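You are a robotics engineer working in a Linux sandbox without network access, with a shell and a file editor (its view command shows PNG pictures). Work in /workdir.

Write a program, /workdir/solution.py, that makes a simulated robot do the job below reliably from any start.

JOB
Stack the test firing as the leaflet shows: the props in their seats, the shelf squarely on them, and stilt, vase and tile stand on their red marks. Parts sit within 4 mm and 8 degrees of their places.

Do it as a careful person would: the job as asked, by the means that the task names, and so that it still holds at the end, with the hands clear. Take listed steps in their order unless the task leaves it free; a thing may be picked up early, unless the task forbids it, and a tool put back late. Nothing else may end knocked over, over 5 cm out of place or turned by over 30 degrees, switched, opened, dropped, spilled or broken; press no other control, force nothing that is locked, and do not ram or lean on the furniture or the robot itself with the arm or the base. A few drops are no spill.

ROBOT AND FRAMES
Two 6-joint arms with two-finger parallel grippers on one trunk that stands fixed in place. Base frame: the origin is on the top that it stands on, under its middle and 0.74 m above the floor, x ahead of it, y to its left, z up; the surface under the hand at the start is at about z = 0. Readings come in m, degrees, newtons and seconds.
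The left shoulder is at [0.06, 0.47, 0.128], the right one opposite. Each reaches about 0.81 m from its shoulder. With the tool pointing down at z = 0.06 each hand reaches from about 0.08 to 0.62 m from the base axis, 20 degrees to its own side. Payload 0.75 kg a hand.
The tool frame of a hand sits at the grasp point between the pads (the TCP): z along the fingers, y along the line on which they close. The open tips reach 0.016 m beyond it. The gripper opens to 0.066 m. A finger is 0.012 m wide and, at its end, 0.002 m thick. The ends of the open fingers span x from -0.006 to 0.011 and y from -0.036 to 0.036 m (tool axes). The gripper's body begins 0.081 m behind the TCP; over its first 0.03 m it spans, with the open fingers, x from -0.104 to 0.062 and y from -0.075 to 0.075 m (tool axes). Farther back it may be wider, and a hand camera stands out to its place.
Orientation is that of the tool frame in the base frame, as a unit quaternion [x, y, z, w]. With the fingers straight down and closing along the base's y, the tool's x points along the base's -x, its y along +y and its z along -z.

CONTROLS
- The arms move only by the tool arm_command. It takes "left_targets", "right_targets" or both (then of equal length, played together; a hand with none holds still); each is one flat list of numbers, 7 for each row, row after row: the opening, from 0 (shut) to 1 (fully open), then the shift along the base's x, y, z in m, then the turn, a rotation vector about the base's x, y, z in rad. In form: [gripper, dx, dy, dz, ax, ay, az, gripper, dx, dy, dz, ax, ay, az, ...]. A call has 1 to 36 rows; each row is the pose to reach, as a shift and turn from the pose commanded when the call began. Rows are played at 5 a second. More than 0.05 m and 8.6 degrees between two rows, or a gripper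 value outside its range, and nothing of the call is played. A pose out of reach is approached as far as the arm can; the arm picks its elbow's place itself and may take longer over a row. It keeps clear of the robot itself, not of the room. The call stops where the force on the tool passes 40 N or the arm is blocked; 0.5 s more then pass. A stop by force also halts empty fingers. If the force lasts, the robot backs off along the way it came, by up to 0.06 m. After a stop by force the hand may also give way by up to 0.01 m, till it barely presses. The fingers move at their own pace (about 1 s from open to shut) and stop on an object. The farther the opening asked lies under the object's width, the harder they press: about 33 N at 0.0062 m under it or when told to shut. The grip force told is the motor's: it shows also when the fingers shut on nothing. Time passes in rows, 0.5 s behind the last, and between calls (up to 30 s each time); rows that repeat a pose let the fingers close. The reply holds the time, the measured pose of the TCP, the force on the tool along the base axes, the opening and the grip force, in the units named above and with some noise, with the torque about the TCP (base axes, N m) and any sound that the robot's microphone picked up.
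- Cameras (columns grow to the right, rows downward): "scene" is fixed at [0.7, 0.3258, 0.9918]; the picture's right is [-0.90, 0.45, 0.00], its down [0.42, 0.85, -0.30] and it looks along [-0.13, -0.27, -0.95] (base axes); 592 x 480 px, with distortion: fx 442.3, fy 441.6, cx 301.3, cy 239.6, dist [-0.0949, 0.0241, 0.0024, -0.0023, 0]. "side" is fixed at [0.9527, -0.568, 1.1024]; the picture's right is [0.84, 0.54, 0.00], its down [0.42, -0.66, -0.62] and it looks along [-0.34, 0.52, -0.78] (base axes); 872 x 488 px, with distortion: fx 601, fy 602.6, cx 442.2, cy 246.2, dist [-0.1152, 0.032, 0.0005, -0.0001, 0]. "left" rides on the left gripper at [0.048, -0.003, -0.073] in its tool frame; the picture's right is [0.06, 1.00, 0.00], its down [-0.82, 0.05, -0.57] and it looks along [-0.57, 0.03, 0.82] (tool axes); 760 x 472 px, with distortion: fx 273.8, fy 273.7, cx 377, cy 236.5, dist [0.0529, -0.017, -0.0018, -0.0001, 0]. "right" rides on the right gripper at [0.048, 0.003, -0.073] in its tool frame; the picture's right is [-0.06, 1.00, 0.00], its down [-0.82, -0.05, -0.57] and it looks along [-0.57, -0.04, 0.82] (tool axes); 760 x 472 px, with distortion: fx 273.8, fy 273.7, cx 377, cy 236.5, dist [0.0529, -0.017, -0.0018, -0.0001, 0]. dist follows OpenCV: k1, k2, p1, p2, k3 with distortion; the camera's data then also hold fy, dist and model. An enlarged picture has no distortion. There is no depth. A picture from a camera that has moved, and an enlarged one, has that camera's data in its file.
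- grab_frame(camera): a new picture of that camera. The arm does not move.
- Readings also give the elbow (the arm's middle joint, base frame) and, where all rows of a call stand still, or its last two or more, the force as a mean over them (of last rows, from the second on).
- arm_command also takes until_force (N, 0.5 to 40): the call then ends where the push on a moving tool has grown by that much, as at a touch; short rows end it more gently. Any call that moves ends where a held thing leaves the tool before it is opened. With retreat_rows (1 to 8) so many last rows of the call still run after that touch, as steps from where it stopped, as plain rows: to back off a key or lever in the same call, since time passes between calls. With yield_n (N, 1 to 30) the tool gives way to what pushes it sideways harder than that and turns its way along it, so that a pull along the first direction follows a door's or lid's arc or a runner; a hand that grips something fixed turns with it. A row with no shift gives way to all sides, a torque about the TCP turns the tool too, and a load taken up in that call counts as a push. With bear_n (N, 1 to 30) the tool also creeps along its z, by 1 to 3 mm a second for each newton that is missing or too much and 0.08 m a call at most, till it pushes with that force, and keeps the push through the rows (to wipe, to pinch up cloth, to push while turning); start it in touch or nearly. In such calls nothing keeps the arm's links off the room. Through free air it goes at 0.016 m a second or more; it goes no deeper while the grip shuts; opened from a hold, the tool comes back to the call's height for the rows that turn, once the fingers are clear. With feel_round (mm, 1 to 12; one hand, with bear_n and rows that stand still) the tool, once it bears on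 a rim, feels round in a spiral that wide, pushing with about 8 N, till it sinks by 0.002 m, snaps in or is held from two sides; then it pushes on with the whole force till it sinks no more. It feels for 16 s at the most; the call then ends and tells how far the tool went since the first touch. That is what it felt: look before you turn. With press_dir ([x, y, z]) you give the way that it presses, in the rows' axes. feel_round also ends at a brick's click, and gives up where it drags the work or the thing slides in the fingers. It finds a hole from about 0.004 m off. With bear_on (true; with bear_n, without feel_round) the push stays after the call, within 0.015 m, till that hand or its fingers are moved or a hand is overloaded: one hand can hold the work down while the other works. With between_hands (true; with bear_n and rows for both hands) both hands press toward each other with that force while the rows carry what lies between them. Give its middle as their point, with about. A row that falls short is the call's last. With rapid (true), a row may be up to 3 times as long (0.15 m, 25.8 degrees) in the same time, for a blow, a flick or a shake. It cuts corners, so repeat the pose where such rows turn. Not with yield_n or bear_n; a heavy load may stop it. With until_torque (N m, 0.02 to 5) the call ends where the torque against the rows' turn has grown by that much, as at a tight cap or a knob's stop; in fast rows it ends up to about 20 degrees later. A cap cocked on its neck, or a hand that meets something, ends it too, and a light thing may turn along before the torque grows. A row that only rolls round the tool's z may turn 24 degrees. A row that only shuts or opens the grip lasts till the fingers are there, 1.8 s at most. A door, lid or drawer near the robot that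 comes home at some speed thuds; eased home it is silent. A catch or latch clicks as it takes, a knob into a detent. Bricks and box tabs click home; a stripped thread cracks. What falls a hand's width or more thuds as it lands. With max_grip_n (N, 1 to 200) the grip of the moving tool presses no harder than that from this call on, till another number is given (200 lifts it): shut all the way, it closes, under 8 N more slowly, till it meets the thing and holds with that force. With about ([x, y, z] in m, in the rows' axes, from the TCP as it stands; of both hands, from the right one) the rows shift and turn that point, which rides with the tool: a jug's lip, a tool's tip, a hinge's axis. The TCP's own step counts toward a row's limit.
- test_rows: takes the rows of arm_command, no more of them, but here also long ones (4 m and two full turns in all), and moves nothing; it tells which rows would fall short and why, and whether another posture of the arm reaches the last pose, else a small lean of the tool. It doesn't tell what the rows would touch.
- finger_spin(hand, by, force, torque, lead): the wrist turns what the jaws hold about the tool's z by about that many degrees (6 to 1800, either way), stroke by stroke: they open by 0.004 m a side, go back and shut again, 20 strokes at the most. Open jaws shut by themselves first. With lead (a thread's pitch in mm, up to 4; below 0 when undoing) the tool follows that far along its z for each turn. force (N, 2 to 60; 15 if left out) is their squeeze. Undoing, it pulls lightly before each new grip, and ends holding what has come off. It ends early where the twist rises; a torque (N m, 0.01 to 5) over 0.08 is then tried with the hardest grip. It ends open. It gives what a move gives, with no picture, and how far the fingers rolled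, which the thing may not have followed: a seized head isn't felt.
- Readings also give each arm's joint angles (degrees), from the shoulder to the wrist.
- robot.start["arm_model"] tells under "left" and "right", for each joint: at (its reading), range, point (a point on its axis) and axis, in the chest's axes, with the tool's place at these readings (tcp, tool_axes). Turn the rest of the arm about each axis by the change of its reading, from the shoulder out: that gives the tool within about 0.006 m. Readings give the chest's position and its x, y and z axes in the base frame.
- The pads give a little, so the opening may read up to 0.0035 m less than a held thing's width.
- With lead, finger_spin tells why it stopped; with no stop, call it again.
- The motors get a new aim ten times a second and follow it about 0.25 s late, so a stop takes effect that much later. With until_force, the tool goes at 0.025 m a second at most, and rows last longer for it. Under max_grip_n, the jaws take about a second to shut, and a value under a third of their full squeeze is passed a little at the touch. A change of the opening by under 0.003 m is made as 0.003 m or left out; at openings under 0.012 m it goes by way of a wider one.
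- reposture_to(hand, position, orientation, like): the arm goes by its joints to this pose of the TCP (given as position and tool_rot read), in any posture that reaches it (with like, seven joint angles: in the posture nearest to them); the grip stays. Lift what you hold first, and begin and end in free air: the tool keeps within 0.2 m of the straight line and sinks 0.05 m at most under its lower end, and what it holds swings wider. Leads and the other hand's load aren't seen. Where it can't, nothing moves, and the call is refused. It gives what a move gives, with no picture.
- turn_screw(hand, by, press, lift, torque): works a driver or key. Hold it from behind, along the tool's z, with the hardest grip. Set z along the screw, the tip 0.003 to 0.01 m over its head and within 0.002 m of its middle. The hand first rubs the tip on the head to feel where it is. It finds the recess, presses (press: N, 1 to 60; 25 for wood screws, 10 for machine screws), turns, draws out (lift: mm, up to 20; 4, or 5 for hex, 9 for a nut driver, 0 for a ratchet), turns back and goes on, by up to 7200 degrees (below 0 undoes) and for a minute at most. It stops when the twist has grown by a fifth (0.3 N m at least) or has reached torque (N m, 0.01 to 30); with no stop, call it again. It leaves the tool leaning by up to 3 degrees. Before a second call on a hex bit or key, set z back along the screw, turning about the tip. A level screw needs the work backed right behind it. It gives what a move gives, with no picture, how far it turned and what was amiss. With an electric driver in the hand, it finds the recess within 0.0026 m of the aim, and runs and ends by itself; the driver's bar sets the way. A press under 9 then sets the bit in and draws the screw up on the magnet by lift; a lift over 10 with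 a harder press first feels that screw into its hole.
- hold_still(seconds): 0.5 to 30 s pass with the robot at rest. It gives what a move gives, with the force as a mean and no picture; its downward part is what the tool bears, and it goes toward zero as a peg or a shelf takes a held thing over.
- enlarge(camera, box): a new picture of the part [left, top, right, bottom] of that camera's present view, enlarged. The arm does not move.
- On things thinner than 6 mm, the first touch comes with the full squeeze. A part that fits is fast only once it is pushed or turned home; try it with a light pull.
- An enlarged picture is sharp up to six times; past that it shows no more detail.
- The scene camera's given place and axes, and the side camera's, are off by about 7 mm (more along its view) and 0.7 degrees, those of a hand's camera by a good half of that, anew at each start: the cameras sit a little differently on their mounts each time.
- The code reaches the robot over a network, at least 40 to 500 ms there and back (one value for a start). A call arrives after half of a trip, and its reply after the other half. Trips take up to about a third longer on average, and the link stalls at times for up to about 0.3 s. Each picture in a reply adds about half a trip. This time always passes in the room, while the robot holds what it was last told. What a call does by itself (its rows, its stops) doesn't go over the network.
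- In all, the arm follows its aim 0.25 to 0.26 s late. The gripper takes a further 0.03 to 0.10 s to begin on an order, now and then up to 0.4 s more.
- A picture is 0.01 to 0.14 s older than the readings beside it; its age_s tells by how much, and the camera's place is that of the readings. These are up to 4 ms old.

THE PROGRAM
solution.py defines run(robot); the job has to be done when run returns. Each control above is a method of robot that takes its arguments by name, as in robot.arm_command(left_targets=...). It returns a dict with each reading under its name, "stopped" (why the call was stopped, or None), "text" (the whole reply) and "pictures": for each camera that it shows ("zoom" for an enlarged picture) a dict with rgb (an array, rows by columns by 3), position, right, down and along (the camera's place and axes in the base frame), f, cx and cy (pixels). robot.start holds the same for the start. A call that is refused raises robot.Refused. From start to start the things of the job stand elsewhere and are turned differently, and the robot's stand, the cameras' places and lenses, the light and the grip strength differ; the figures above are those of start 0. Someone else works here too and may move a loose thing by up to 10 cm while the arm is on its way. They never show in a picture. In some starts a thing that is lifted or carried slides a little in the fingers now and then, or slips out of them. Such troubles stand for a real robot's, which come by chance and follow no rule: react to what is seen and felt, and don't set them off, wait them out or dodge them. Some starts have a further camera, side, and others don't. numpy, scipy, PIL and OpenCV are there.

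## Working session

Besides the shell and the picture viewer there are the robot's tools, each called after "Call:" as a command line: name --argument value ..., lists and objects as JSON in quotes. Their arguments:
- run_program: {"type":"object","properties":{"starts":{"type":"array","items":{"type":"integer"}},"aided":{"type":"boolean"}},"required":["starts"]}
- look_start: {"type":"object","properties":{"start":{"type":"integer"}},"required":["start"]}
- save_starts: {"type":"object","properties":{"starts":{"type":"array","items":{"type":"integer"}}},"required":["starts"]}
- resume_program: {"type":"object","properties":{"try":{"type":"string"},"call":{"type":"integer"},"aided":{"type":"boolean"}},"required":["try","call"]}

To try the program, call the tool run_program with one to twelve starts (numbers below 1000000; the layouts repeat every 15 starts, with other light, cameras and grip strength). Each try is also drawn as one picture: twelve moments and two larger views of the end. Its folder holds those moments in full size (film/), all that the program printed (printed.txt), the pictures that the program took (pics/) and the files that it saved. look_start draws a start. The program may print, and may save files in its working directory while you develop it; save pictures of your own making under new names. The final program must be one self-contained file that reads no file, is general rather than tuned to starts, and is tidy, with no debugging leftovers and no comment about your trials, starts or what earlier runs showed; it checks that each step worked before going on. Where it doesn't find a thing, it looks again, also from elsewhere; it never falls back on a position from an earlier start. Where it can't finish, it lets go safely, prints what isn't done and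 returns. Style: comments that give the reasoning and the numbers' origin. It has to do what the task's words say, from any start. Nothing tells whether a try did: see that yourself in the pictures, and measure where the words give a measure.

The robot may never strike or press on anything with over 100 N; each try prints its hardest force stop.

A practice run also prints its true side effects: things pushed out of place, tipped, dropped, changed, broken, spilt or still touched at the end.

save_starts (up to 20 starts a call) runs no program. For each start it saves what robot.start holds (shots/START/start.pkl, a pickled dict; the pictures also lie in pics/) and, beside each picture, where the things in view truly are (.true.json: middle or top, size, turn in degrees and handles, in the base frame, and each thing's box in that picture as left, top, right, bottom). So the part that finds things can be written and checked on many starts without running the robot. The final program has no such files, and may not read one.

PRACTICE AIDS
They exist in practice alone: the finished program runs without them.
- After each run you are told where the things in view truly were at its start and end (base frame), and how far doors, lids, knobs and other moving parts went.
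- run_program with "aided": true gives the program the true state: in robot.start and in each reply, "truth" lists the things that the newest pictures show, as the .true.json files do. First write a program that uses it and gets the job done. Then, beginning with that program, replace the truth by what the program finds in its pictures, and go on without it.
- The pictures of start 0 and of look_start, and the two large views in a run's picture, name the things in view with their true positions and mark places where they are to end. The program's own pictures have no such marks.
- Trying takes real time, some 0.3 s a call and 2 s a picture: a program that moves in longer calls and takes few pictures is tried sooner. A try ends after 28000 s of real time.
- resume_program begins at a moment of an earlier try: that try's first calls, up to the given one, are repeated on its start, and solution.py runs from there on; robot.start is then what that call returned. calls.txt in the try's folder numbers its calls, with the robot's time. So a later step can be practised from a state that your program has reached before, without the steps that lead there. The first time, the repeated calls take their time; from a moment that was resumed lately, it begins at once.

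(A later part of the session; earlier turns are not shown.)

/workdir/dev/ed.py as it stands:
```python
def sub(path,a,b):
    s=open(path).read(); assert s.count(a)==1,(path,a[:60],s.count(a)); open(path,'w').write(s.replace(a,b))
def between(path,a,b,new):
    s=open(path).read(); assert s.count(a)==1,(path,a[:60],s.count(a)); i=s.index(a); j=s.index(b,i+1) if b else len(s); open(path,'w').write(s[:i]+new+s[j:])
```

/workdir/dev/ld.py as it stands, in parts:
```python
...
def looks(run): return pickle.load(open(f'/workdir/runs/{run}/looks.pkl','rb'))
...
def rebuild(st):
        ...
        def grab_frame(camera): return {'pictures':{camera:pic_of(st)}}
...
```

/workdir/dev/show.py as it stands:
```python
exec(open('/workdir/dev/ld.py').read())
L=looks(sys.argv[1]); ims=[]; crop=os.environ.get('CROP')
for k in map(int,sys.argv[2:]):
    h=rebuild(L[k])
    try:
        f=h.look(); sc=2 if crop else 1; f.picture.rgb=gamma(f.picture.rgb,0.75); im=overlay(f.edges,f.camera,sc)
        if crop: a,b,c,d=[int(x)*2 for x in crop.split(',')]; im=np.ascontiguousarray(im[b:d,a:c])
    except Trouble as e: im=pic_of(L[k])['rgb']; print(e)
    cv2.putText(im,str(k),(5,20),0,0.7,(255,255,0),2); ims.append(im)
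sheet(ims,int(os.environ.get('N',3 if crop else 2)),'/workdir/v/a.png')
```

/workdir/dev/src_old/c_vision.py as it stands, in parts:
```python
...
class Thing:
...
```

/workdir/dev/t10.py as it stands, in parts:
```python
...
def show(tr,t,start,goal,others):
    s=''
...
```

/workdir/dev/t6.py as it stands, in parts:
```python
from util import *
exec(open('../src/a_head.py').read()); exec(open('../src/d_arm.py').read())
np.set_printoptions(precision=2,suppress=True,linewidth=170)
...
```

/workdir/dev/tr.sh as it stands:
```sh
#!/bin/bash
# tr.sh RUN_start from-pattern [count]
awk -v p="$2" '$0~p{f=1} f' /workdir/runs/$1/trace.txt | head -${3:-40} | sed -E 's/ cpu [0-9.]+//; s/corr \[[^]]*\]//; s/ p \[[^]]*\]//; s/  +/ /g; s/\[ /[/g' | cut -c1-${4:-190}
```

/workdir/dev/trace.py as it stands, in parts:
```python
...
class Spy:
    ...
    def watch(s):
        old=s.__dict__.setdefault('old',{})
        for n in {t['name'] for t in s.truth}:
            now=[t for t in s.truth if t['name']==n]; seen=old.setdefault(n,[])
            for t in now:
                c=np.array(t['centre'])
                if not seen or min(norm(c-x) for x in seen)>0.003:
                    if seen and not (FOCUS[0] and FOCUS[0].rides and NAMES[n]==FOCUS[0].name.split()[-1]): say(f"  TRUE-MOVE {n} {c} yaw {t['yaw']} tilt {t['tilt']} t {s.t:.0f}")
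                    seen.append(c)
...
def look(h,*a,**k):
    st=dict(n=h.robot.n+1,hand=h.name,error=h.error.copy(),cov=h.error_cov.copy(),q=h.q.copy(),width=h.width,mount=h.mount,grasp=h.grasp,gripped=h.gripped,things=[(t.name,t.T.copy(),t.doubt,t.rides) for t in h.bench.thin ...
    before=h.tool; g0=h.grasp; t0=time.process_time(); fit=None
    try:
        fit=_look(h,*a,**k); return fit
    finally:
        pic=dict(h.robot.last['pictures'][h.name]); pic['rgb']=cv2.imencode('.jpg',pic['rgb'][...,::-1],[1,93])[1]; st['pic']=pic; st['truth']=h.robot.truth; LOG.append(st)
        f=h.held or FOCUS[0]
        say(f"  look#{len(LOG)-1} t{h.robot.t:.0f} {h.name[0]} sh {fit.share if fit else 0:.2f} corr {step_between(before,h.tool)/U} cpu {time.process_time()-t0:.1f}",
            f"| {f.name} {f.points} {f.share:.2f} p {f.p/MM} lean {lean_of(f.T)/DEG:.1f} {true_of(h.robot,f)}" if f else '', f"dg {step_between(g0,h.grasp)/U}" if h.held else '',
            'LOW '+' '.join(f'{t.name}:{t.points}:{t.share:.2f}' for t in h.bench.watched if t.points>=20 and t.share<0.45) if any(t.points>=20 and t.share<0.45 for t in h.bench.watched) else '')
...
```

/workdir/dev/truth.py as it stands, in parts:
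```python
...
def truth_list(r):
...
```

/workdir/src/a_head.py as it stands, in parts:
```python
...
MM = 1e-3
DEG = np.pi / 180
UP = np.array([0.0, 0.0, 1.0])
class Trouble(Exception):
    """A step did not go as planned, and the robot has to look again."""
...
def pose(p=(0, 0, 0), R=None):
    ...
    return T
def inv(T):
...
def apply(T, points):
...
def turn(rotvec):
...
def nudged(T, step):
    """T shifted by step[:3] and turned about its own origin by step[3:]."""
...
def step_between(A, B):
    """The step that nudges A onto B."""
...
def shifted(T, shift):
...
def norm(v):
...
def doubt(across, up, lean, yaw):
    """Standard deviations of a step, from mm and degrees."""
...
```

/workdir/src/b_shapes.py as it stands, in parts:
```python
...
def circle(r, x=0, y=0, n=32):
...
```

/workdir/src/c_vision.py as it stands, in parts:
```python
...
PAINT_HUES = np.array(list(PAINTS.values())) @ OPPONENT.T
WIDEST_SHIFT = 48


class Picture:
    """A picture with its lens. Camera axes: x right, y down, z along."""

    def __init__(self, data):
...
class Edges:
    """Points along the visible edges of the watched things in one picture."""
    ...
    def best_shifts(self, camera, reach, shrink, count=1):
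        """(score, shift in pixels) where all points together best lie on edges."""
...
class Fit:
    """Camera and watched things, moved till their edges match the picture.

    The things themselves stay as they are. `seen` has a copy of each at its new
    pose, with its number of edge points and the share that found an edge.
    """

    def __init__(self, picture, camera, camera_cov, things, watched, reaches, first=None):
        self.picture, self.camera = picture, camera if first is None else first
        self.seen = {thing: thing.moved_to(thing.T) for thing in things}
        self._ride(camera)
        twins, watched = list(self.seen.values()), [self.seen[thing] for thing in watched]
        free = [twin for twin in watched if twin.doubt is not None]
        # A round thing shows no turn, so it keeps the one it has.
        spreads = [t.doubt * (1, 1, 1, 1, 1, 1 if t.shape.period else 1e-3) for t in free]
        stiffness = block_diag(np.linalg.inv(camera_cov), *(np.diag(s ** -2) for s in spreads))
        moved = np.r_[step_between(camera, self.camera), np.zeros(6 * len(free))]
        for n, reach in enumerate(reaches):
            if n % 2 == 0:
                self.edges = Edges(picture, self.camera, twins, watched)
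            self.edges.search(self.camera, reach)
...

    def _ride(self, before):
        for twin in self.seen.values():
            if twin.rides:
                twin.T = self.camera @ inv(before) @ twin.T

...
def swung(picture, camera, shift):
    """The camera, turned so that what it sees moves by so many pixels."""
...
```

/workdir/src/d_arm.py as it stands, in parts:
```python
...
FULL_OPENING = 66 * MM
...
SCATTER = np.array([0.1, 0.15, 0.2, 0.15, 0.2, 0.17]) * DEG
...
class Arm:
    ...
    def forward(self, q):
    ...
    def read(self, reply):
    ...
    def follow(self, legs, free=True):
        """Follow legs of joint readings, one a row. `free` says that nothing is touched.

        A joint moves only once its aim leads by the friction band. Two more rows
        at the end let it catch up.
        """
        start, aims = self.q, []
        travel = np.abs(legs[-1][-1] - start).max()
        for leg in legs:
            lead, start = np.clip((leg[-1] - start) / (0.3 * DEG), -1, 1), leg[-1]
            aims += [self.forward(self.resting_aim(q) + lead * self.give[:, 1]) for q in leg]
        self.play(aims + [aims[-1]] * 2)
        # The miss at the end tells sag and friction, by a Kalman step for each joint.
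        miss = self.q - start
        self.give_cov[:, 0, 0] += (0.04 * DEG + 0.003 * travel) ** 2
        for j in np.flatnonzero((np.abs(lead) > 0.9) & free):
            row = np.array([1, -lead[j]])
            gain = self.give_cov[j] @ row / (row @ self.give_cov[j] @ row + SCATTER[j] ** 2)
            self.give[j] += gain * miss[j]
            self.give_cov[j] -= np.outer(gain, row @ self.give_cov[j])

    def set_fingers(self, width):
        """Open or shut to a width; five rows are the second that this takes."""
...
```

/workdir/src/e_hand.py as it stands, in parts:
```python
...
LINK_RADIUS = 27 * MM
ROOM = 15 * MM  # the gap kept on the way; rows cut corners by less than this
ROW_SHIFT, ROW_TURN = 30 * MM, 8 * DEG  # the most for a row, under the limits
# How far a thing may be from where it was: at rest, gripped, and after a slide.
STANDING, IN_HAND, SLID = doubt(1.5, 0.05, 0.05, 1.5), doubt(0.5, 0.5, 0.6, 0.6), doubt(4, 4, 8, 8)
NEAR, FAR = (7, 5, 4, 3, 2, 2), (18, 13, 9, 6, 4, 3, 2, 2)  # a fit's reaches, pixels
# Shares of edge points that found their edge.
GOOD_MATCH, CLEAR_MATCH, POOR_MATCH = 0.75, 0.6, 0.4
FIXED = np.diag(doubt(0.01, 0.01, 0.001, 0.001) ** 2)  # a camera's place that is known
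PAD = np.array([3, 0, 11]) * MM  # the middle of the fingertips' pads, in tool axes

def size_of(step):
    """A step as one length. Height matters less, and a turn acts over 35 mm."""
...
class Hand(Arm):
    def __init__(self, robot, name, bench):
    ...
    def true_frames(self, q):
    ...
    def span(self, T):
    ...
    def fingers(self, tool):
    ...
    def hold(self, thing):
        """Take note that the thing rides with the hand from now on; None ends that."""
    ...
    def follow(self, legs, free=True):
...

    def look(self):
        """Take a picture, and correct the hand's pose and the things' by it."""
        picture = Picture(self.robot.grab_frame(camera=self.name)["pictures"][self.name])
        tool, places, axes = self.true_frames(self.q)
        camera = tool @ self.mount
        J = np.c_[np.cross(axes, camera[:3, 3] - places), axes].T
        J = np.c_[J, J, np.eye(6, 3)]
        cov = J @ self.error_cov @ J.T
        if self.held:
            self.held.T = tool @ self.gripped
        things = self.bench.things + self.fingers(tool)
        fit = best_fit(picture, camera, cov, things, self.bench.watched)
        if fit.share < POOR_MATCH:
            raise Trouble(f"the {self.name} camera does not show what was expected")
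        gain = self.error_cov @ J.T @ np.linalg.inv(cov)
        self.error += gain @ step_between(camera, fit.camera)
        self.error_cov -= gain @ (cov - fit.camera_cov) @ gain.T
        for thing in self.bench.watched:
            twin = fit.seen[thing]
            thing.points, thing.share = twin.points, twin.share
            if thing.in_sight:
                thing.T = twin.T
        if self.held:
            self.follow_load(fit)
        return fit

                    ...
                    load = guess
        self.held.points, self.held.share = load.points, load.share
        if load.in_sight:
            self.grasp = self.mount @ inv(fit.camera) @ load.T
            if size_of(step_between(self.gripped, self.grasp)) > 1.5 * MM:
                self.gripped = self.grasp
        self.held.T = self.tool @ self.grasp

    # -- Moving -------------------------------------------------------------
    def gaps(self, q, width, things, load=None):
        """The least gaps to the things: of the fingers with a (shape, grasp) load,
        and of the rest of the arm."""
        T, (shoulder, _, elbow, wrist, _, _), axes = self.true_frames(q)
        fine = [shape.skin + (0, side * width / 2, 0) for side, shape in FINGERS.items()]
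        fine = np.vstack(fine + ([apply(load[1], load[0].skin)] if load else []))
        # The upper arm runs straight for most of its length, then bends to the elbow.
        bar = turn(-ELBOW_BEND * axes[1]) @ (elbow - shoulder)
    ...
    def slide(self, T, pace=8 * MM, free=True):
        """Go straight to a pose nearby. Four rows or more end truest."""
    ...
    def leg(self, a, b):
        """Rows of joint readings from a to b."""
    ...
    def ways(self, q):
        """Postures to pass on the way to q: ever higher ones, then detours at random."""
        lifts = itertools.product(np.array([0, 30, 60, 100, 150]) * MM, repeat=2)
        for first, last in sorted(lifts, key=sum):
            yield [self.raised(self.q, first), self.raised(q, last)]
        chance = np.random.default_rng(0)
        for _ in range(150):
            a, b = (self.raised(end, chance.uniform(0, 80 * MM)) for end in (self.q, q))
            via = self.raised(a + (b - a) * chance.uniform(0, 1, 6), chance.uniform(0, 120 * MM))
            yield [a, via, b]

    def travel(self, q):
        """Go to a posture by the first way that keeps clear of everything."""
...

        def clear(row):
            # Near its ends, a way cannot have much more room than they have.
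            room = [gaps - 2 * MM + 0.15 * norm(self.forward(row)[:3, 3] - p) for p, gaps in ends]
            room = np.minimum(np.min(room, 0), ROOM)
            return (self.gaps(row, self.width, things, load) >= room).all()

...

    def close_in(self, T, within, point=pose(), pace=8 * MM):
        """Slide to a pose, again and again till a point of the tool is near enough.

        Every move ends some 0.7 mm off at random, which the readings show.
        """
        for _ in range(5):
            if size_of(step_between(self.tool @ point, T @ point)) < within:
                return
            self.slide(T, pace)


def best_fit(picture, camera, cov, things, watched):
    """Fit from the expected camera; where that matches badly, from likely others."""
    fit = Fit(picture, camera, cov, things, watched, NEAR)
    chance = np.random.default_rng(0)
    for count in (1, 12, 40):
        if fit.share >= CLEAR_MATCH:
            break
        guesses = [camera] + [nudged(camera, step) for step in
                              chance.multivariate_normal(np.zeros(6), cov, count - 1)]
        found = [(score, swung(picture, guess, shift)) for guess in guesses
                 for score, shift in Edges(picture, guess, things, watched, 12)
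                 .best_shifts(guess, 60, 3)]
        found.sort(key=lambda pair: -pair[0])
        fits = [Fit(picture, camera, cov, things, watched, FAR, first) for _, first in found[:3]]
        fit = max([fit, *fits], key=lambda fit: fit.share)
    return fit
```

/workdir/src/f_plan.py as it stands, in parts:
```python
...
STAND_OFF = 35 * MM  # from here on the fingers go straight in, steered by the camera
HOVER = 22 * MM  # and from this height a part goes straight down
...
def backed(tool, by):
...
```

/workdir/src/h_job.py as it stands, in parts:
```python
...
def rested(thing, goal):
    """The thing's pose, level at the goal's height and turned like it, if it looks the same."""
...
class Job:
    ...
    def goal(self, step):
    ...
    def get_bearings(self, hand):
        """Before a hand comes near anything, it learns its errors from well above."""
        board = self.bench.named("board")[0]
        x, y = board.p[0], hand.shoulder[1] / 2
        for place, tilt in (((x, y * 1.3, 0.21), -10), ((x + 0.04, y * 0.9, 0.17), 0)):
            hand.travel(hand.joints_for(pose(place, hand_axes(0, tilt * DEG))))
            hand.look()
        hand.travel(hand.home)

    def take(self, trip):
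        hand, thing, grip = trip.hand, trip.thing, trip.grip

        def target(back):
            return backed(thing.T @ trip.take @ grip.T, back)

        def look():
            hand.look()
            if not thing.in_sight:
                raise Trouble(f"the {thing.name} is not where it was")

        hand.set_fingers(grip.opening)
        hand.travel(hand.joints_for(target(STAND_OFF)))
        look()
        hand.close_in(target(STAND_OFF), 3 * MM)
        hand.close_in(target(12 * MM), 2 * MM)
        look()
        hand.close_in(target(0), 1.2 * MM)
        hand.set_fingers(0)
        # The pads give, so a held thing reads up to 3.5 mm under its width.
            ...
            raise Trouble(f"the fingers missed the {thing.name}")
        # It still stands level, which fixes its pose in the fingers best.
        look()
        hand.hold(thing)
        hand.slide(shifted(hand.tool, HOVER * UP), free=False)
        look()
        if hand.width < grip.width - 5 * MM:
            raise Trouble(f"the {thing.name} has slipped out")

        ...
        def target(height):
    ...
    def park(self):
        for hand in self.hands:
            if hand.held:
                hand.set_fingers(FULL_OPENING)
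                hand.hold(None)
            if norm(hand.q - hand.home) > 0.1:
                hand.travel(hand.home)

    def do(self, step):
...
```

View /workdir/v/a.png

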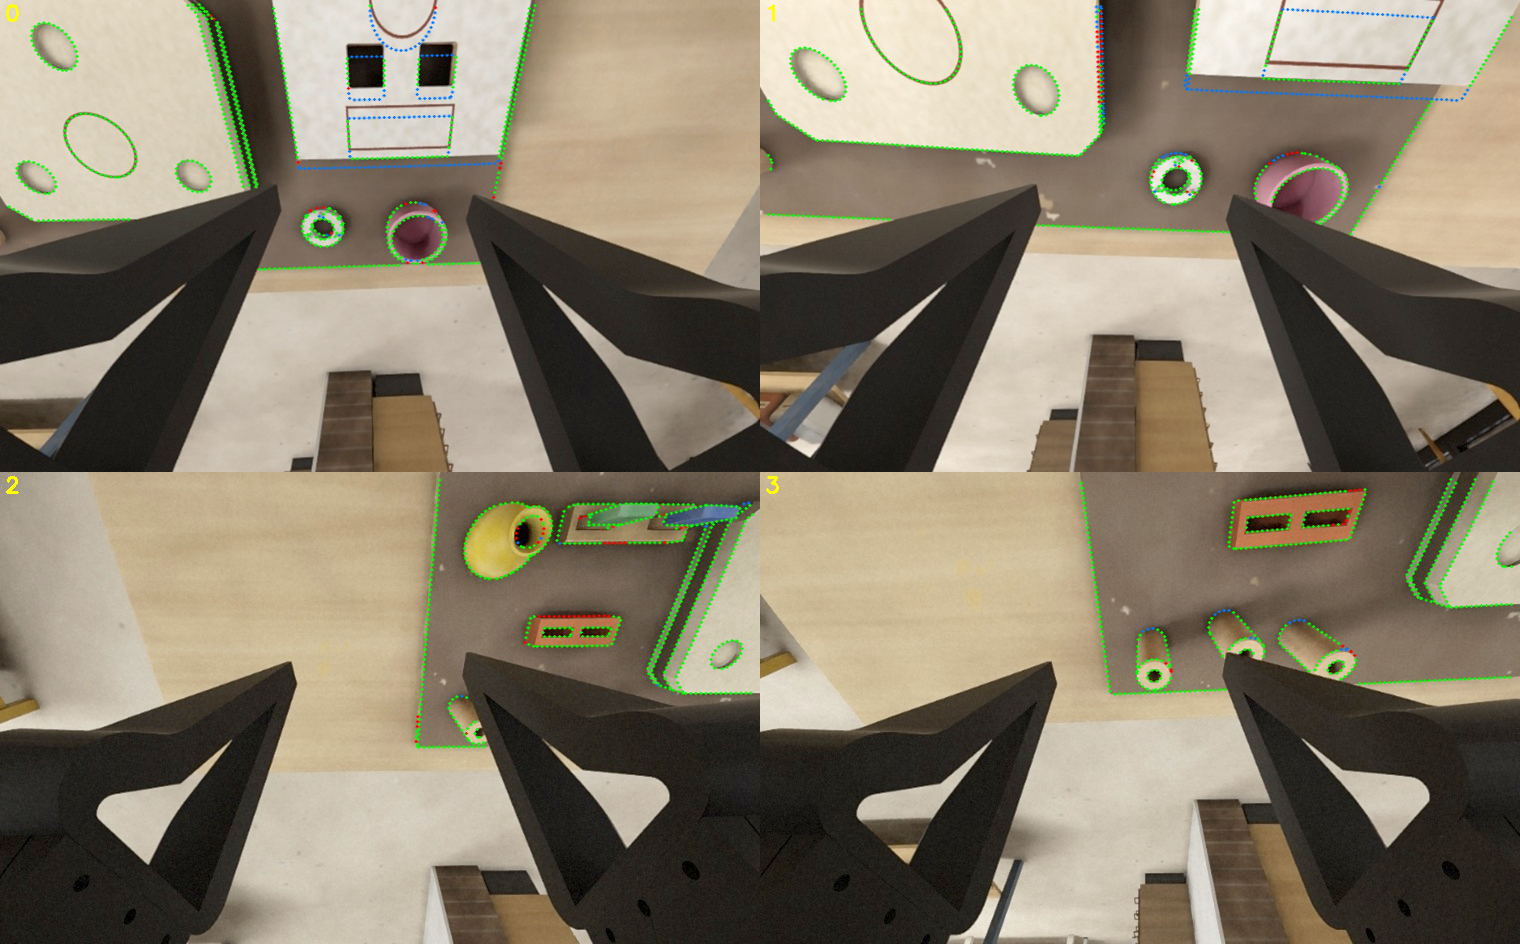

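```bash
cd /workdir && python - <<'EOF'
exec(open('/workdir/dev/ed.py').read())
f='src/c_vision.py'
sub(f,'''    def __init__(self, picture, camera, camera_cov, things, watched, reaches, first=None):
''','''    def __init__(self, picture, camera, camera_cov, things, watched, reaches,
                 first=None, rigid=False):
''')
sub(f,'if twin.doubt is not None]','if twin.doubt is not None and not rigid]')
sub(f,'''    pose, with its number of edge points and the share that found an edge.
''','''    pose, with its number of edge points and the share that found an edge. The
    camera sets out from `first`, if given, and in a rigid fit it alone moves.
''')
f='src/e_hand.py'
between(f,'def best_fit(picture',None,'''def best_fit(picture, camera, cov, things, watched):
    """Fit from the expected camera; where that matches badly, from likely others.

    The things are freed last, since one could otherwise settle on a wrong edge.
    """
    standing = [thing for thing in watched if not thing.rides]
    fit = Fit(picture, camera, cov, things, standing, NEAR, rigid=True)
    chance = np.random.default_rng(0)
    for count in (1, 12, 40):
        if fit.share >= CLEAR_MATCH:
            break
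        guesses = [camera] + [nudged(camera, step) for step in
                              chance.multivariate_normal(np.zeros(6), cov, count - 1)]
        found = [(score, swung(picture, guess, shift)) for guess in guesses
                 for score, shift in Edges(picture, guess, things, standing, 12)
                 .best_shifts(guess, 60, 3)]
        found.sort(key=lambda pair: -pair[0])
        fits = [Fit(picture, camera, cov, things, standing, FAR, first, rigid=True)
                for _, first in found[:3]]
        fit = max([fit, *fits], key=lambda fit: fit.share)
    return Fit(picture, camera, cov, things, watched, NEAR, fit.camera)
''')
between(f,'        def clear(row):','    def close_in(self','''        def clear(row, room):
            # Near its ends, a way cannot have much more room than they have.
            near = [gaps - 2 * MM + 0.15 * norm(self.forward(row)[:3, 3] - p) for p, gaps in ends]
            return (self.gaps(row, self.width, things, load) >= np.min([room, *near], 0)).all()

        for room, way in itertools.product(ROOMS, self.ways(q)):
            pairs = list(zip([self.q, *way], [*way, q]))
            if all(clear(row, room) for a, b in pairs
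                   for row in np.linspace(a, b, 2 * len(self.leg(a, b)))):
                return self.follow([self.leg(a, b) for a, b in pairs if norm(b - a) > 1e-3] or [[q]])
        raise Trouble(f"the {self.name} arm finds no clear way")

''')
sub(f,'''ROOM = 15 * MM  # the gap kept on the way; rows cut corners by less than this
''','''# The gaps kept on the way by the fingers and by the arm, and what will do at need.
ROOMS = np.array([(15, 15), (15, 8), (12, 2), (6, 0)]) * MM
''')
sub(f,'for _ in range(150):','for _ in range(40):')
EOF
cat > dev/t25.py <<'EOF'
# replay looks: share, cpu, shift of things
exec(open('/workdir/dev/ld.py').read())
L=looks(sys.argv[1])
for k in eval(sys.argv[2]):
    h=rebuild(L[k]); T0={t:t.T for t in h.bench.watched}; t0=time.process_time(); b=h.tool
    try: f=h.look()
    except Trouble as e: print(k,e); continue
    print(k,'%.2f cpu %.1f'%(f.share,time.process_time()-t0),(step_between(b,h.tool)/U).round(1),' '.join(f'{t.name}:{t.share:.2f}:{norm(t.p-T0[t][:3,3])/MM:.1f}' for t in h.bench.watched if t.points>=20 and (t.share<0.6 or norm(t.p-T0[t][:3,3])>0.7*MM)))
EOF
python dev/t25.py 028_start14 "range(0,4)"; python dev/t25.py 025_start0 "range(0,84,5)"; dev/mk.sh dev/truth.py dev/aid.py dev/trace.py
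```

```text
0 0.97 cpu 0.5 [-0.  -1.7 -1.8  0.9 -2.9 -4. ] 
1 0.74 cpu 0.4 [ 2.2  0.5 -1.2  0.1  0.2 -0.3] shelf:0.49:1.5
2 0.92 cpu 0.5 [-1.4 -0.5  2.   2.5  1.3  3.4] 
3 0.94 cpu 0.3 [ 1.  -0.3  0.1 -0.1 -0.   0. ] 
0 0.97 cpu 0.5 [ 0.4 -0.3 -1.4  1.9 -1.4 -1.7] 
5 0.94 cpu 0.3 [-0.5  0.2 -0.   0.1  0.1 -0. ] 
10 0.85 cpu 0.8 [-0.6  0.1  0.   0.   0.1  0. ] stilt:0.58:0.2
15 0.92 cpu 0.2 [-0.1 -0.1 -0.1 -0.   0.  -0. ] 
20 0.92 cpu 0.4 [ 0.2 -1.3 -1.  -0.2  0.2 -0. ] 
25 0.88 cpu 0.8 [-0.2 -0.3  0.   0.   0.1  0.1] stilt:0.00:0.0 leaflet:0.41:0.0 prop:0.76:2.4
30 0.82 cpu 0.7 [-0.4  0.2  0.2  0.1  0.   0. ] leaflet:0.00:0.0
35 0.92 cpu 0.5 [-0.4 -0.3 -0.3  0.1 -0.  -0.1] leaflet:0.00:0.0 prop:0.90:1.5
40 0.76 cpu 0.8 [-1.8 -0.8 -2.  -0.2  0.1  0.1] stilt:0.17:0.0 leaflet:0.26:0.0 prop:0.86:2.8
45 0.96 cpu 0.3 [ 0.2  0.2  1.3  0.2 -0.1 -0. ] 
50 0.83 cpu 1.2 [-0.5 -0.1 -0.1 -0.  -0.  -0. ] stilt:0.11:0.0
55 0.95 cpu 0.4 [ 0.2 -0.1  0.1  0.  -0.  -0.1] 
60 0.94 cpu 0.7 [-0.3 -1.2 -1.3 -0.2  0.1  0. ] shelf:0.97:1.9
65 0.88 cpu 0.8 [-1.2 -0.7  0.4 -0.3 -0.   0.2] shelf:0.90:2.0 vase:0.85:1.3
70 0.79 cpu 0.6 [-0.2 -0.2 -0.4 -0.1  0.1  0.1] shelf:0.32:0.0 vase:0.93:0.9 prop:0.57:0.1
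75 0.91 cpu 0.7 [-0.4 -0.   0.5  0.   0.1  0.1] vase:0.81:1.1
80 0.81 cpu 0.3 [-0.9  0.9  0.1  0.2  0.1 -0.1] green tile:0.88:1.2
```

Call:
run_program --starts '[14,1]' --aided true

```text
start 14: the program ran to its end; ended at 693 s after 364 calls; force stops 0; side effects: none; picture: runs/029_start14/film.png
truly, at the start (base frame, m): kiln prop middle [0.54, -0.205, 0.044], turned 90.0 degrees; kiln prop middle [0.528, -0.143, 0.044], turned 90.0 degrees; kiln prop middle [0.54, -0.081, 0.044], turned 90.0 degrees; crown stilt middle [0.54, 0.25, 0.019], turned 90.0 degrees; glazed tea bowl middle [0.54, 0.345, 0.03], turned 90.0 degrees; slotted kiln shelf middle [0.4, 0.325, 0.047], turned 90.0 degrees; glazed bud vase middle [0.385, -0.2, 0.047], turned 90.0 degrees; tile stand middle [0.457, -0.11, 0.021], turned 90.0 degrees; dipped test tile middle [0.37, -0.06, 0.042], turned 90.0 degrees; dipped test tile middle [0.37, -0.12, 0.042], turned 90.0 degrees; test firing leaflet middle [0.193, 0.155, 0.133], turned 88.0 degrees; kiln floor slab middle [0.435, 0.09, 0.027], turned 90.0 degrees; kiln ware board middle [0.455, 0.09, 0.021], turned 90.0 degrees
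truly, at the end (base frame, m): kiln prop middle [0.477, 0.028, 0.07], turned 140.0 degrees; kiln prop middle [0.389, 0.09, 0.07], turned 150.0 degrees; kiln prop middle [0.477, 0.152, 0.07], turned -9.0 degrees; crown stilt middle [0.453, 0.09, 0.049], turned -30.0 degrees; glazed tea bowl middle [0.454, 0.09, 0.074], turned -160.0 degrees; slotted kiln shelf middle [0.434, 0.091, 0.107], turned 90.0 degrees; glazed bud vase middle [0.398, 0.09, 0.147], turned 129.0 degrees; tile stand middle [0.474, 0.092, 0.121], turned 90.0 degrees; dipped test tile middle [0.473, 0.074, 0.142], turned 90.0 degrees; dipped test tile middle [0.473, 0.111, 0.142], turned 90.0 degrees; test firing leaflet middle [0.193, 0.155, 0.133], turned 88.0 degrees
solution.py:958: RuntimeWarning: invalid value encountered in sqrt
  level = np.sqrt(max(self.span(self.true_frames(q)[0]), 0.58) ** 2 - way[2] ** 2)
SURVEY moved bowl [540.13 345.02  30.  ] -> [499. 381.  30.] yaw 88.0 tilt 0
SURVEY moved stilt [452.82  85.93  49.  ] -> [453.  90.  49.] yaw -30.0 tilt 0
looks 113 real 373 cpu 67

start 1: the program ran to its end; ended at 282 s after 121 calls; force stops 0; side effects: firing prop2 is still touched; picture: runs/029_start1/film.png
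truly, at the start (base frame, m): kiln prop middle [0.54, -0.205, 0.044], turned 90.0 degrees; kiln prop middle [0.528, -0.143, 0.044], turned 90.0 degrees; kiln prop middle [0.54, -0.081, 0.044], turned 90.0 degrees; crown stilt middle [0.54, 0.25, 0.019], turned 90.0 degrees; glazed tea bowl middle [0.54, 0.345, 0.03], turned 90.0 degrees; slotted kiln shelf middle [0.4, 0.325, 0.047], turned 90.0 degrees; glazed bud vase middle [0.385, -0.2, 0.047], turned 90.0 degrees; tile stand middle [0.457, -0.11, 0.021], turned 90.0 degrees; dipped test tile middle [0.37, -0.06, 0.042], turned 90.0 degrees; dipped test tile middle [0.37, -0.12, 0.042], turned 90.0 degrees; test firing leaflet middle [0.19, 0.134, 0.133], turned 88.0 degrees; kiln floor slab middle [0.435, 0.09, 0.027], turned 90.0 degrees; kiln ware board middle [0.455, 0.09, 0.021], turned 90.0 degrees
truly, at the end (base frame, m): kiln prop middle [0.54, -0.205, 0.044], turned 90.0 degrees; kiln prop middle [0.528, -0.143, 0.044], turned 90.0 degrees; kiln prop middle [0.379, 0.012, 0.074], turned 34.0 degrees; crown stilt middle [0.454, 0.089, 0.049], turned 89.0 degrees; glazed tea bowl middle [0.455, 0.089, 0.074], turned 170.0 degrees; slotted kiln shelf middle [0.4, 0.325, 0.047], turned 90.0 degrees; glazed bud vase middle [0.385, -0.2, 0.047], turned 90.0 degrees; tile stand middle [0.457, -0.11, 0.021], turned 90.0 degrees; dipped test tile middle [0.37, -0.06, 0.042], turned 90.0 degrees; dipped test tile middle [0.37, -0.12, 0.042], turned 90.0 degrees; kiln floor slab middle [0.435, 0.09, 0.027], turned 90.0 degrees; kiln ware board middle [0.455, 0.09, 0.021], turned 90.0 degrees; test firing leaflet middle [0.19, 0.134, 0.133], turned 88.0 degrees
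solution.py:958: RuntimeWarning: invalid value encountered in sqrt
  level = np.sqrt(max(self.span(self.true_frames(q)[0]), 0.58) ** 2 - way[2] ** 2)
the prop is not where it was
Traceback (most recent call last):
  File "solution.py", line 1341, in run
    self.park()
    ~~~~~~~~~^^
  File "solution.py", line 1317, in park
    hand.travel(hand.home)
    ~~~~~~~~~~~^^^^^^^^^^^
  File "solution.py", line 1434, in g
    r=f(s,*a,**k)
  File "solution.py", line 996, in travel
    raise Trouble(f"the {self.name} arm finds no clear way")
<run_path>.Trouble: the left arm finds no clear way
looks 34 real 134 cpu 28
```

```bash
cd /workdir && grep -n -B3 "TRUE-MOVE" runs/029_start14/trace.txt | sed -E 's/ cpu [0-9.]+//; s/corr \[[^]]*\]//; s/ p \[[^]]*\]//; s/  +/ /g; s/\[ /[/g; s/ dg .*//' | cut -c1-140 | head -24;  dev/tr.sh 029_start14 "CARRY green" 52 150 | sed -E 's/ tilt [0-9]+ dg.*//'
```

```text
1: TRUE-MOVE dipped test tile [0.37 -0.12 0.04] yaw 90.0 tilt 0 t 7
2: TRUE-MOVE kiln prop [0.53 -0.14 0.04] yaw 90.0 tilt 0 t 7
3: TRUE-MOVE kiln prop [0.54 -0.08 0.04] yaw 90.0 tilt 0 t 7
--
13- travel right [-17.74 -18.34 107.16 0. 91.18 -17.74] miss [0.2 -0.2 1.4 0. -0.34 -0.11] w 65.9 F [5.3 -0.8 1.9]
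14-CARRY stilt left cost 3.7 tilt -10 w 42 call 20 t 50
15- fingers 60 -> 60.0 moved [-1.5 0.7 -0.8 0.11 0.11 0.11] F [2.6 0.6 1.4]
16: TRUE-MOVE glazed tea bowl [0.5 0.38 0.03] yaw 88.0 tilt 0 t 60
CARRY green tile right cost 4.5 tilt 70 w 7 call 281 t 549
 fingers 25 -> 25.3 moved [-0.4 -0.3 -0.2 0.11 -0. -0.11] F [2.5 -0.2 1.5]
 travel right [21.64 20.36 125.44 92.99 60.97 -139.32] miss [-1.74 0.35 -0.95 -0.2 0.59 0.18] w 25.3 F [1.2 0. 3.2]
 look#88 t562 r sh 0.86 | green tile 45 0.91 lean 0.0 est-true [-0.42 -0.91 -0. ] yaw 0.2 tilt 0 
 slide [4.1 -1.2 1.4] miss [0.5 0.4 0.6 0.1 -0. -0.1] Fz -3.1
 slide [-0.6 21.2 -8.5] miss [0.1 -0.5 0.2 0.1 -0.5 -0.2] Fz 1.8
 look#89 t566 r sh 0.88 | green tile 52 0.90 lean 0.0 est-true [-0.49 -1.4 -0. ] yaw 0.8 tilt 0 
 slide [0.2 11.4 -4.3] miss [-0.3 0.5 -0.1 0.2 -0.3 -0.4] Fz 2.8
 fingers 0 -> 5.9 moved [0.3 1. -0.3 0.01 -0. 0.58] F [-4.7 -1.2 1.8]
 look#90 t570 r sh 0.77 | green tile 59 0.59 lean 0.0 est-true [-0.56 -1.18 -0. ] yaw 0.8 tilt 0 
 slide [0. 0. 22.] miss [0.2 0.4 -0.7 0.1 0.3 -0.2] Fz -5.1
 look#91 t573 r sh 0.79 | green tile 74 0.66 lean 0.4 est-true [0.11 -1.51 0.3 ] yaw 0.7
 PUT call 293
 travel right [43.28 48.74 47.21 66.69 47.22 -76.64] miss [0.92 -0.25 -2.66 -0.11 -0.05 0.02] w 5.9 F [-7. -6.3 -0.1]
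 look#92 t581 r sh 0.84 | green tile 77 0.79 lean 0.3 est-true [-0.58 -0.99 0.97] yaw 0.5
 slide [-3.5 0.7 -1.8] miss [1.5 -0.7 1.5 0.1 0.1 -0.3] Fz 0.8
 look#93 t583 r sh 0.85 | green tile 77 0.77 lean 0.2 est-true [-0.62 -1.11 0.48] yaw -0.1
 slide [-1.8 0.6 6.7] miss [0.9 -0.6 -3.9 -0.1 0.7 -0.2] Fz -3.9
 slide [-1.3 0.6 -4.1] miss [1.5 -0.6 0.6 0.1 0.2 -0.3] Fz 1.1
 look#94 t587 r sh 0.85 | green tile 77 0.75 lean 0.2 est-true [-0.15 -1.16 0.52] yaw -0.1
 slide [-1.3 0.7 -11.4] miss [1.8 -0.7 4.8 0.2 -0.2 -0.2] Fz 1.8
 slide [-1.6 0.9 -6.3] miss [1.7 -0.8 5.3 0.2 -0.2 -0.3] Fz 2.0
 slide [-1.5 1. 15.3] miss [1.6 -0.5 -2.3 -0.2 -0.1 -0.3] Fz -3.7
 slide [-1.5 0.3 -5.8] miss [1.9 0.2 5.1 0.2 -0.3 -0.3] Fz 1.0
 look#95 t595 r sh 0.86 | green tile 77 0.83 lean 0.4 est-true [-0.81 -1.41 0.35] yaw -0.0
 slide [-1.5 0. 2.8] miss [1.2 1. 2.1 0.5 -0.4 0.1] Fz -2.5
 slide [-0.9 -0.6 -10. ] miss [1.3 -0.7 0.9 -0.2 -0.2 -0.1] Fz 0.6
 look#96 t599 r sh 0.88 | green tile 77 0.87 lean 0.2 est-true [-0.54 -1.24 0.11] yaw -0.1
 slide [-1.7 0.9 6.9] miss [0.7 -0.6 -1.3 -0. 0.3 -0.2] Fz -3.7
 slide [-0.9 0.6 -6.7] miss [1.4 -1.1 1.6 -0.1 -0.2 -0.2] Fz 1.8
 look#97 t603 r sh 0.86 | green tile 77 0.75 lean 0.3 est-true [-0.31 -1.15 0.63] yaw 0.0
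 slide [-1. 0.7 6.4] miss [0.7 -0.2 1.8 -0.1 -0.1 0.1] Fz -3.2
 slide [-0.6 0.1 -9.8] miss [-0.1 0.3 3.7 0.4 -0.1 0.2] Fz 1.9
 look#98 t607 r sh 0.87 | green tile 77 0.83 lean 0.4 est-true [-0.58 -1.32 0.55] yaw 0.3
 slide [0.2 0.1 -14.4] miss [0.5 -0.2 2.3 0.1 -0.4 0.2] Fz 2.8
 slide [-0.2 0.3 -3.8] miss [1. -0.3 3. 0.1 -0.3 -0.1] Fz 2.0
 slide [-0.7 0.4 -9. ] miss [0.4 -0.8 0.4 0. -0.3 -0. ] Fz 1.1
 look#99 t614 r sh 0.81 | green tile 56 0.71 lean 0.1 est-true [0.17 -0.95 -0.2 ] yaw -0.0
 fingers 25 -> 24.9 moved [0. 0.2 0.2 0.11 0.11 -0.02] F [-1.1 -0.8 0.1]
 slide [0.6 -33. 11.7] miss [0.2 -0.5 -3.4 -0. 0.3 -0.3] Fz -1.4
 look#100 t619 r sh 0.85 | green tile 42 1.00 lean 0.5 est-true [0.35 -1.58 0.01] yaw 0.0 tilt 0 
 look#101 t619 r sh 0.85 | green tile 42 0.98 lean 0.0 est-true [0.35 -1.52 0.08] yaw 0.0 tilt 0 
 travel right [-17.74 -18.34 107.16 0. 91.18 -17.74] miss [-1.9 0.5 0.3 0. -0.34 0.23] w 24.9 F [3.8 -1.4 1.7]
CARRY blue tile right cost 1.8 tilt 60 w 7 call 328 t 630
 fingers 25 -> 24.9 moved [-0.2 0. -0.1 0. 0. 0. ] F [3.7 -1.4 1.2]
 travel right [33.5 18.7 116.85 86.69 45.23 -121.82] miss [-0.99 0.54 -2.08 -0.11 0.56 -0.02] w 24.9 F [0.1 -0.4 2.2]
 look#102 t642 r sh 0.81 | blue tile 45 0.91 lean 0.0 est-true [-0.12 -0.49 0. ] yaw 0.6 tilt 0 LOW leaflet:86:0.33
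 slide [3.2 -1.3 2.3] miss [1. -0. 0.3 0. -0.2 -0.3] Fz -0.9
 slide [-1.2 19.9 -11.8] miss [0.7 -0.1 -0. 0. -0.3 0. ] Fz 3.0
 look#103 t646 r sh 0.82 | blue tile 54 0.96 lean 0.0 est-true [-0.1 -1.02 0.01] yaw 0.6 tilt 0 LOW leaflet:102:0.32
 slide [-0.7 9.9 -6.1] miss [-0.3 0.5 -0.1 0.4 0. -0. ] Fz 0.9
 fingers 0 -> 5.9 moved [0.6 0.2 0.2 -0.07 -0.21 -0.12] F [-3. -1.8 2. ]
```

```bash
cd /workdir && tail -16 runs/029_start1/trace.txt | sed -E 's/ cpu [0-9.]+//; s/  +/ /g; s/\[ /[/g' | cut -c1-230; python dev/show.py 029_start1 30 31 32 33
```

```text
 look#29 t235 r sh 0.88 corr [-0.32 0.04 -0.12 -0.1 -0.08 0.1 ] | prop 62 0.94 p [377.33 13.33 41.76] lean 0.1 est-true [0.26 0.3 -0.24] yaw 0.0 tilt 0 LOW stilt:47:0.40 leaflet:33:0.00
 look#30 t235 r sh 0.89 corr [-0.01 0.03 0.02 0.01 0. 0.01] | prop 62 0.95 p [377.17 13.27 42. ] lean 0.0 est-true [0.17 0.27 -0. ] yaw -0.0 tilt 0 LOW stilt:30:0.37 leaflet:33:0.00
 travel right [-17.74 -18.34 107.16 0. 91.18 -17.74] miss [0.1 -1.1 -0.3 -0.34 -0.11 -0. ] w 42.7 F [5.2 -0.6 2.5]
CARRY prop left cost 0.0 tilt -10 w 25 call 108 t 249
 fingers 43 -> 42.7 moved [-2.8 1.1 0. 0.11 0.11 -0. ] F [-0.6 0.8 0.4]
 travel left [52.37 34.44 58.3 5.11 80.25 154.95] miss [-1.41 -0.08 -1.86 0.42 0.2 -0.62] w 42.7 F [-6.5 7.9 -1.8]
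 look#31 t264 l sh 0.84 corr [0.24 -0.27 0.89 -0.08 -0.13 0.05] | prop 78 0.78 p [377.21 13.23 42. ] lean 0.0 est-true [0.21 0.23 0. ] yaw -0.0 tilt 0 LOW leaflet:88:0.05
 slide [1.9 -3.6 -21.6] miss [0.8 0.1 1.5 -0.1 -0.2 0.1] Fz 2.5
 look#32 t268 l sh 0.81 corr [-0.03 0.13 -0.34 0.07 -0. -0.08] | prop 95 0.73 p [377.23 13.15 42. ] lean 0.0 est-true [0.23 0.15 -0. ] yaw 0.0 tilt 0 LOW leaflet:92:0.02
 slide [-0.4 -2.4 -13. ] miss [1.6 0.6 0. -0. -0.2 0.3] Fz 2.8
 slide [-1.6 -0.6 -0. ] miss [1.1 1. -0.2 0.1 -0. 0.2] Fz 0.5
 slide [-1.1 -1. 0.2] miss [1.2 1. -0.1 0.1 -0. 0.2] Fz -0.2
 slide [-1.2 -1. 0.1] miss [1.1 0.9 -0.1 0.1 -0. 0.2] Fz 0.0
 slide [-1.1 -0.9 0.1] miss [1. 0.9 -0.1 0.1 -0. 0.2] Fz 0.4
 fingers 0 -> 23.8 moved [0. -0.8 -0.1 -0.08 -0.1 -0.06] F [2.5 -2.4 0.4]
 look#33 t281 l sh 0.80 corr [0.03 -0.1 0.25 -0.04 -0.01 0.07] | prop 110 0.35 p [377.23 13.15 42. ] lean 0.0 est-true [-1.77 1.15 -0. ] yaw 0.0 tilt 0 LOW leaflet:82:0.02 prop:110:0.35
```

View /workdir/v/a.png

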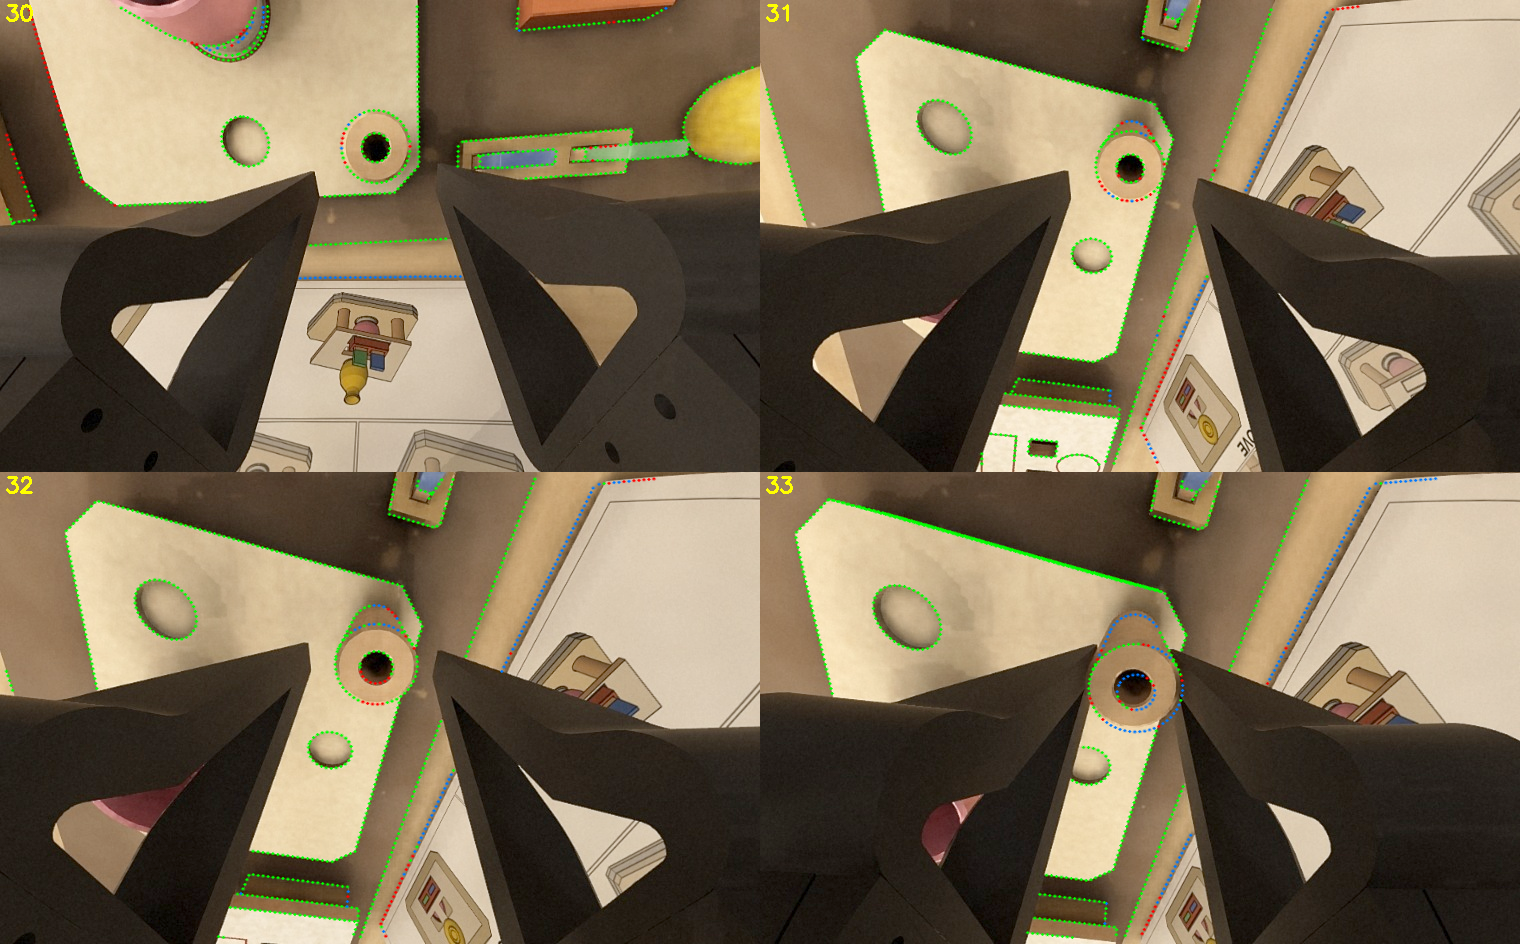

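```bash
cd /workdir && python - <<'EOF'
exec(open('/workdir/dev/ed.py').read())
sub('src/d_arm.py','np.clip((leg[-1] - start) / (0.3 * DEG), -1, 1)','np.clip((leg[-1] - start) / SCATTER, -1, 1)')
f='src/e_hand.py'
sub(f,'''        level = np.sqrt(max(self.span(self.true_frames(q)[0]), 0.58) ** 2 - way[2] ** 2)
''','''        level = np.sqrt(max(max(self.span(self.true_frames(q)[0]), 0.58) ** 2 - way[2] ** 2, 0.04))
''')
between(f,'    def look(self):','    # -- Moving','''    def look(self, sought=None):
        """Take a picture, and correct the hand's pose and the things' by it.

        The held thing and the sought one are also looked for farther off.
        """
        picture = Picture(self.robot.grab_frame(camera=self.name)["pictures"][self.name])
        tool, places, axes = self.true_frames(self.q)
        camera = tool @ self.mount
        J = np.c_[np.cross(axes, camera[:3, 3] - places), axes].T
        J = np.c_[J, J, np.eye(6, 3)]
        cov = J @ self.error_cov @ J.T
        # Starting from the pose as gripped keeps a faint bias from adding up.
        if self.held:
            self.held.T = tool @ self.gripped
        things = self.bench.things + self.fingers(tool)
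        fit = best_fit(picture, camera, cov, things, self.bench.watched)
        if fit.share < POOR_MATCH:
            raise Trouble(f"the {self.name} camera does not show what was expected")
        gain = self.error_cov @ J.T @ np.linalg.inv(cov)
        self.error += gain @ step_between(camera, fit.camera)
        self.error_cov -= gain @ (cov - fit.camera_cov) @ gain.T
        tool = fit.camera @ inv(self.mount)
        if sought:
            aside = [np.r_[way, 0, 0, 0, 0] for way in [(0, 0), *circle(5 * MM, n=4)]]
            fit.seek(sought, [nudged(sought.T, step) for step in aside], 3 * sought.doubt)
        if self.held:
            pad, T = apply(tool, PAD), tool @ self.gripped
            fit.seek(self.held, [pose(pad - drop * UP, turn(swing * tool[:3, 1])) @ shifted(T, -pad)
                                 for drop in (0, 6 * MM) for swing in (0, -10 * DEG, 10 * DEG)], SLID)
        for thing in self.bench.watched:
            twin = fit.seen[thing]
            thing.points, thing.share = twin.points, twin.share
            if thing.in_sight:
                thing.T = twin.T
        if self.held:
            if self.held.in_sight:
                self.grasp = inv(tool) @ self.held.T
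            if size_of(step_between(self.gripped, self.grasp)) > 1.5 * MM:
                self.gripped = self.grasp
            self.held.T = self.tool @ self.grasp
        return fit

''')
sub(f,'''NEAR, FAR = (7, 5, 4, 3, 2, 2), (18, 13, 9, 6, 4, 3, 2, 2)  # a fit's reaches, pixels
# Shares of edge points that found their edge.
GOOD_MATCH, CLEAR_MATCH, POOR_MATCH = 0.75, 0.6, 0.4
FIXED = np.diag(doubt(0.01, 0.01, 0.001, 0.001) ** 2)  # a camera's place that is known
''','')
f='src/c_vision.py'
sub(f,'''WIDEST_SHIFT = 48
''','''WIDEST_SHIFT = 48
NEAR, FAR = (7, 5, 4, 3, 2, 2), (18, 13, 9, 6, 4, 3, 2, 2)  # a fit's reaches, pixels
# Shares of edge points that found their edge.
GOOD_MATCH, CLEAR_MATCH, POOR_MATCH = 0.75, 0.6, 0.4
FIXED = np.diag(doubt(0.01, 0.01, 0.001, 0.001) ** 2)  # a camera's place that is known
''')
sub(f,'''    def _ride(self, before):''','''    def seek(self, thing, guesses, spread):
        """Fit a thing that matches badly anew from some poses; keep what is clearly better."""
        others = [twin for key, twin in self.seen.items() if key is not thing]
        for T in guesses:
            best, guess = self.seen[thing], Thing(thing.name, T, spread)
            if best.share >= GOOD_MATCH:
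                break
            guess = Fit(self.picture, self.camera, FIXED, others + [guess], [guess], FAR).seen[guess]
            if guess.share > best.share + 0.1 and guess.points > 0.7 * best.points:
                self.seen[thing] = guess

    def _ride(self, before):''')
f='src/h_job.py'
sub(f,'''            hand.look()
            if not thing.in_sight:''','''            hand.look(thing)
            if not thing.in_sight:''')
sub(f,'''        # It still stands level, which fixes its pose in the fingers best.
        look()
''','''        # The fingers have centred it. It still stands level, which fixes its pose best.
        across = hand.tool[:3, 1] * (1, 1, 0)
        thing.T = shifted(thing.T, across * (across @ (hand.tool - target(0))[:3, 3]))
        look()
''')
sub(f,'''        hand.slide(shifted(hand.tool, HOVER * UP), free=False)
        look()
''','''        hand.slide(shifted(hand.tool, HOVER * UP), free=False)
        hand.look()
''')
sub(f,'''            if hand.held:
                hand.set_fingers(FULL_OPENING)
                hand.hold(None)
            if norm(hand.q - hand.home) > 0.1:
                hand.travel(hand.home)
''','''            if hand.opening == 0:
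                hand.set_fingers(hand.width + 18 * MM)
                hand.hold(None)
                hand.slide(backed(hand.tool, STAND_OFF), free=False)
            if norm(hand.q - hand.home) > 0.1:
                hand.travel(hand.home)
''')
sub(f,'''        hand.look()
        thing.T, thing.doubt = rested(thing, goal()), STANDING
        hand.look()''','''        hand.look(thing)
        thing.T, thing.doubt = rested(thing, goal()), STANDING
        hand.look()''')
sub('dev/trace.py','if not seen or min(norm(c-x) for x in seen)>0.003:\n                    if seen and','if not seen or min(norm(c-x) for x in seen)>0.003:\n                    if s.t>20 and')
sub('dev/trace.py',"grasp=h.grasp,gripped","sought=h.bench.things.index(a[0]) if a else None,grasp=h.grasp,gripped")
sub('dev/show.py','f=h.look();',"f=h.look(None if L[k].get('sought') is None else h.bench.things[L[k]['sought']]);")
EOF
cat > dev/fin.py <<'EOF'
# development only: a short verdict from the last truth
_run2=run
def run(robot):
    _run2(robot)
    r=robot.grab_frame(camera='scene')
    if r.get('truth'): pickle.dump(truth_list(r),open('end.pkl','wb'))
EOF
dev/mk.sh dev/truth.py dev/aid.py dev/trace.py
```

```text
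(no output)
```

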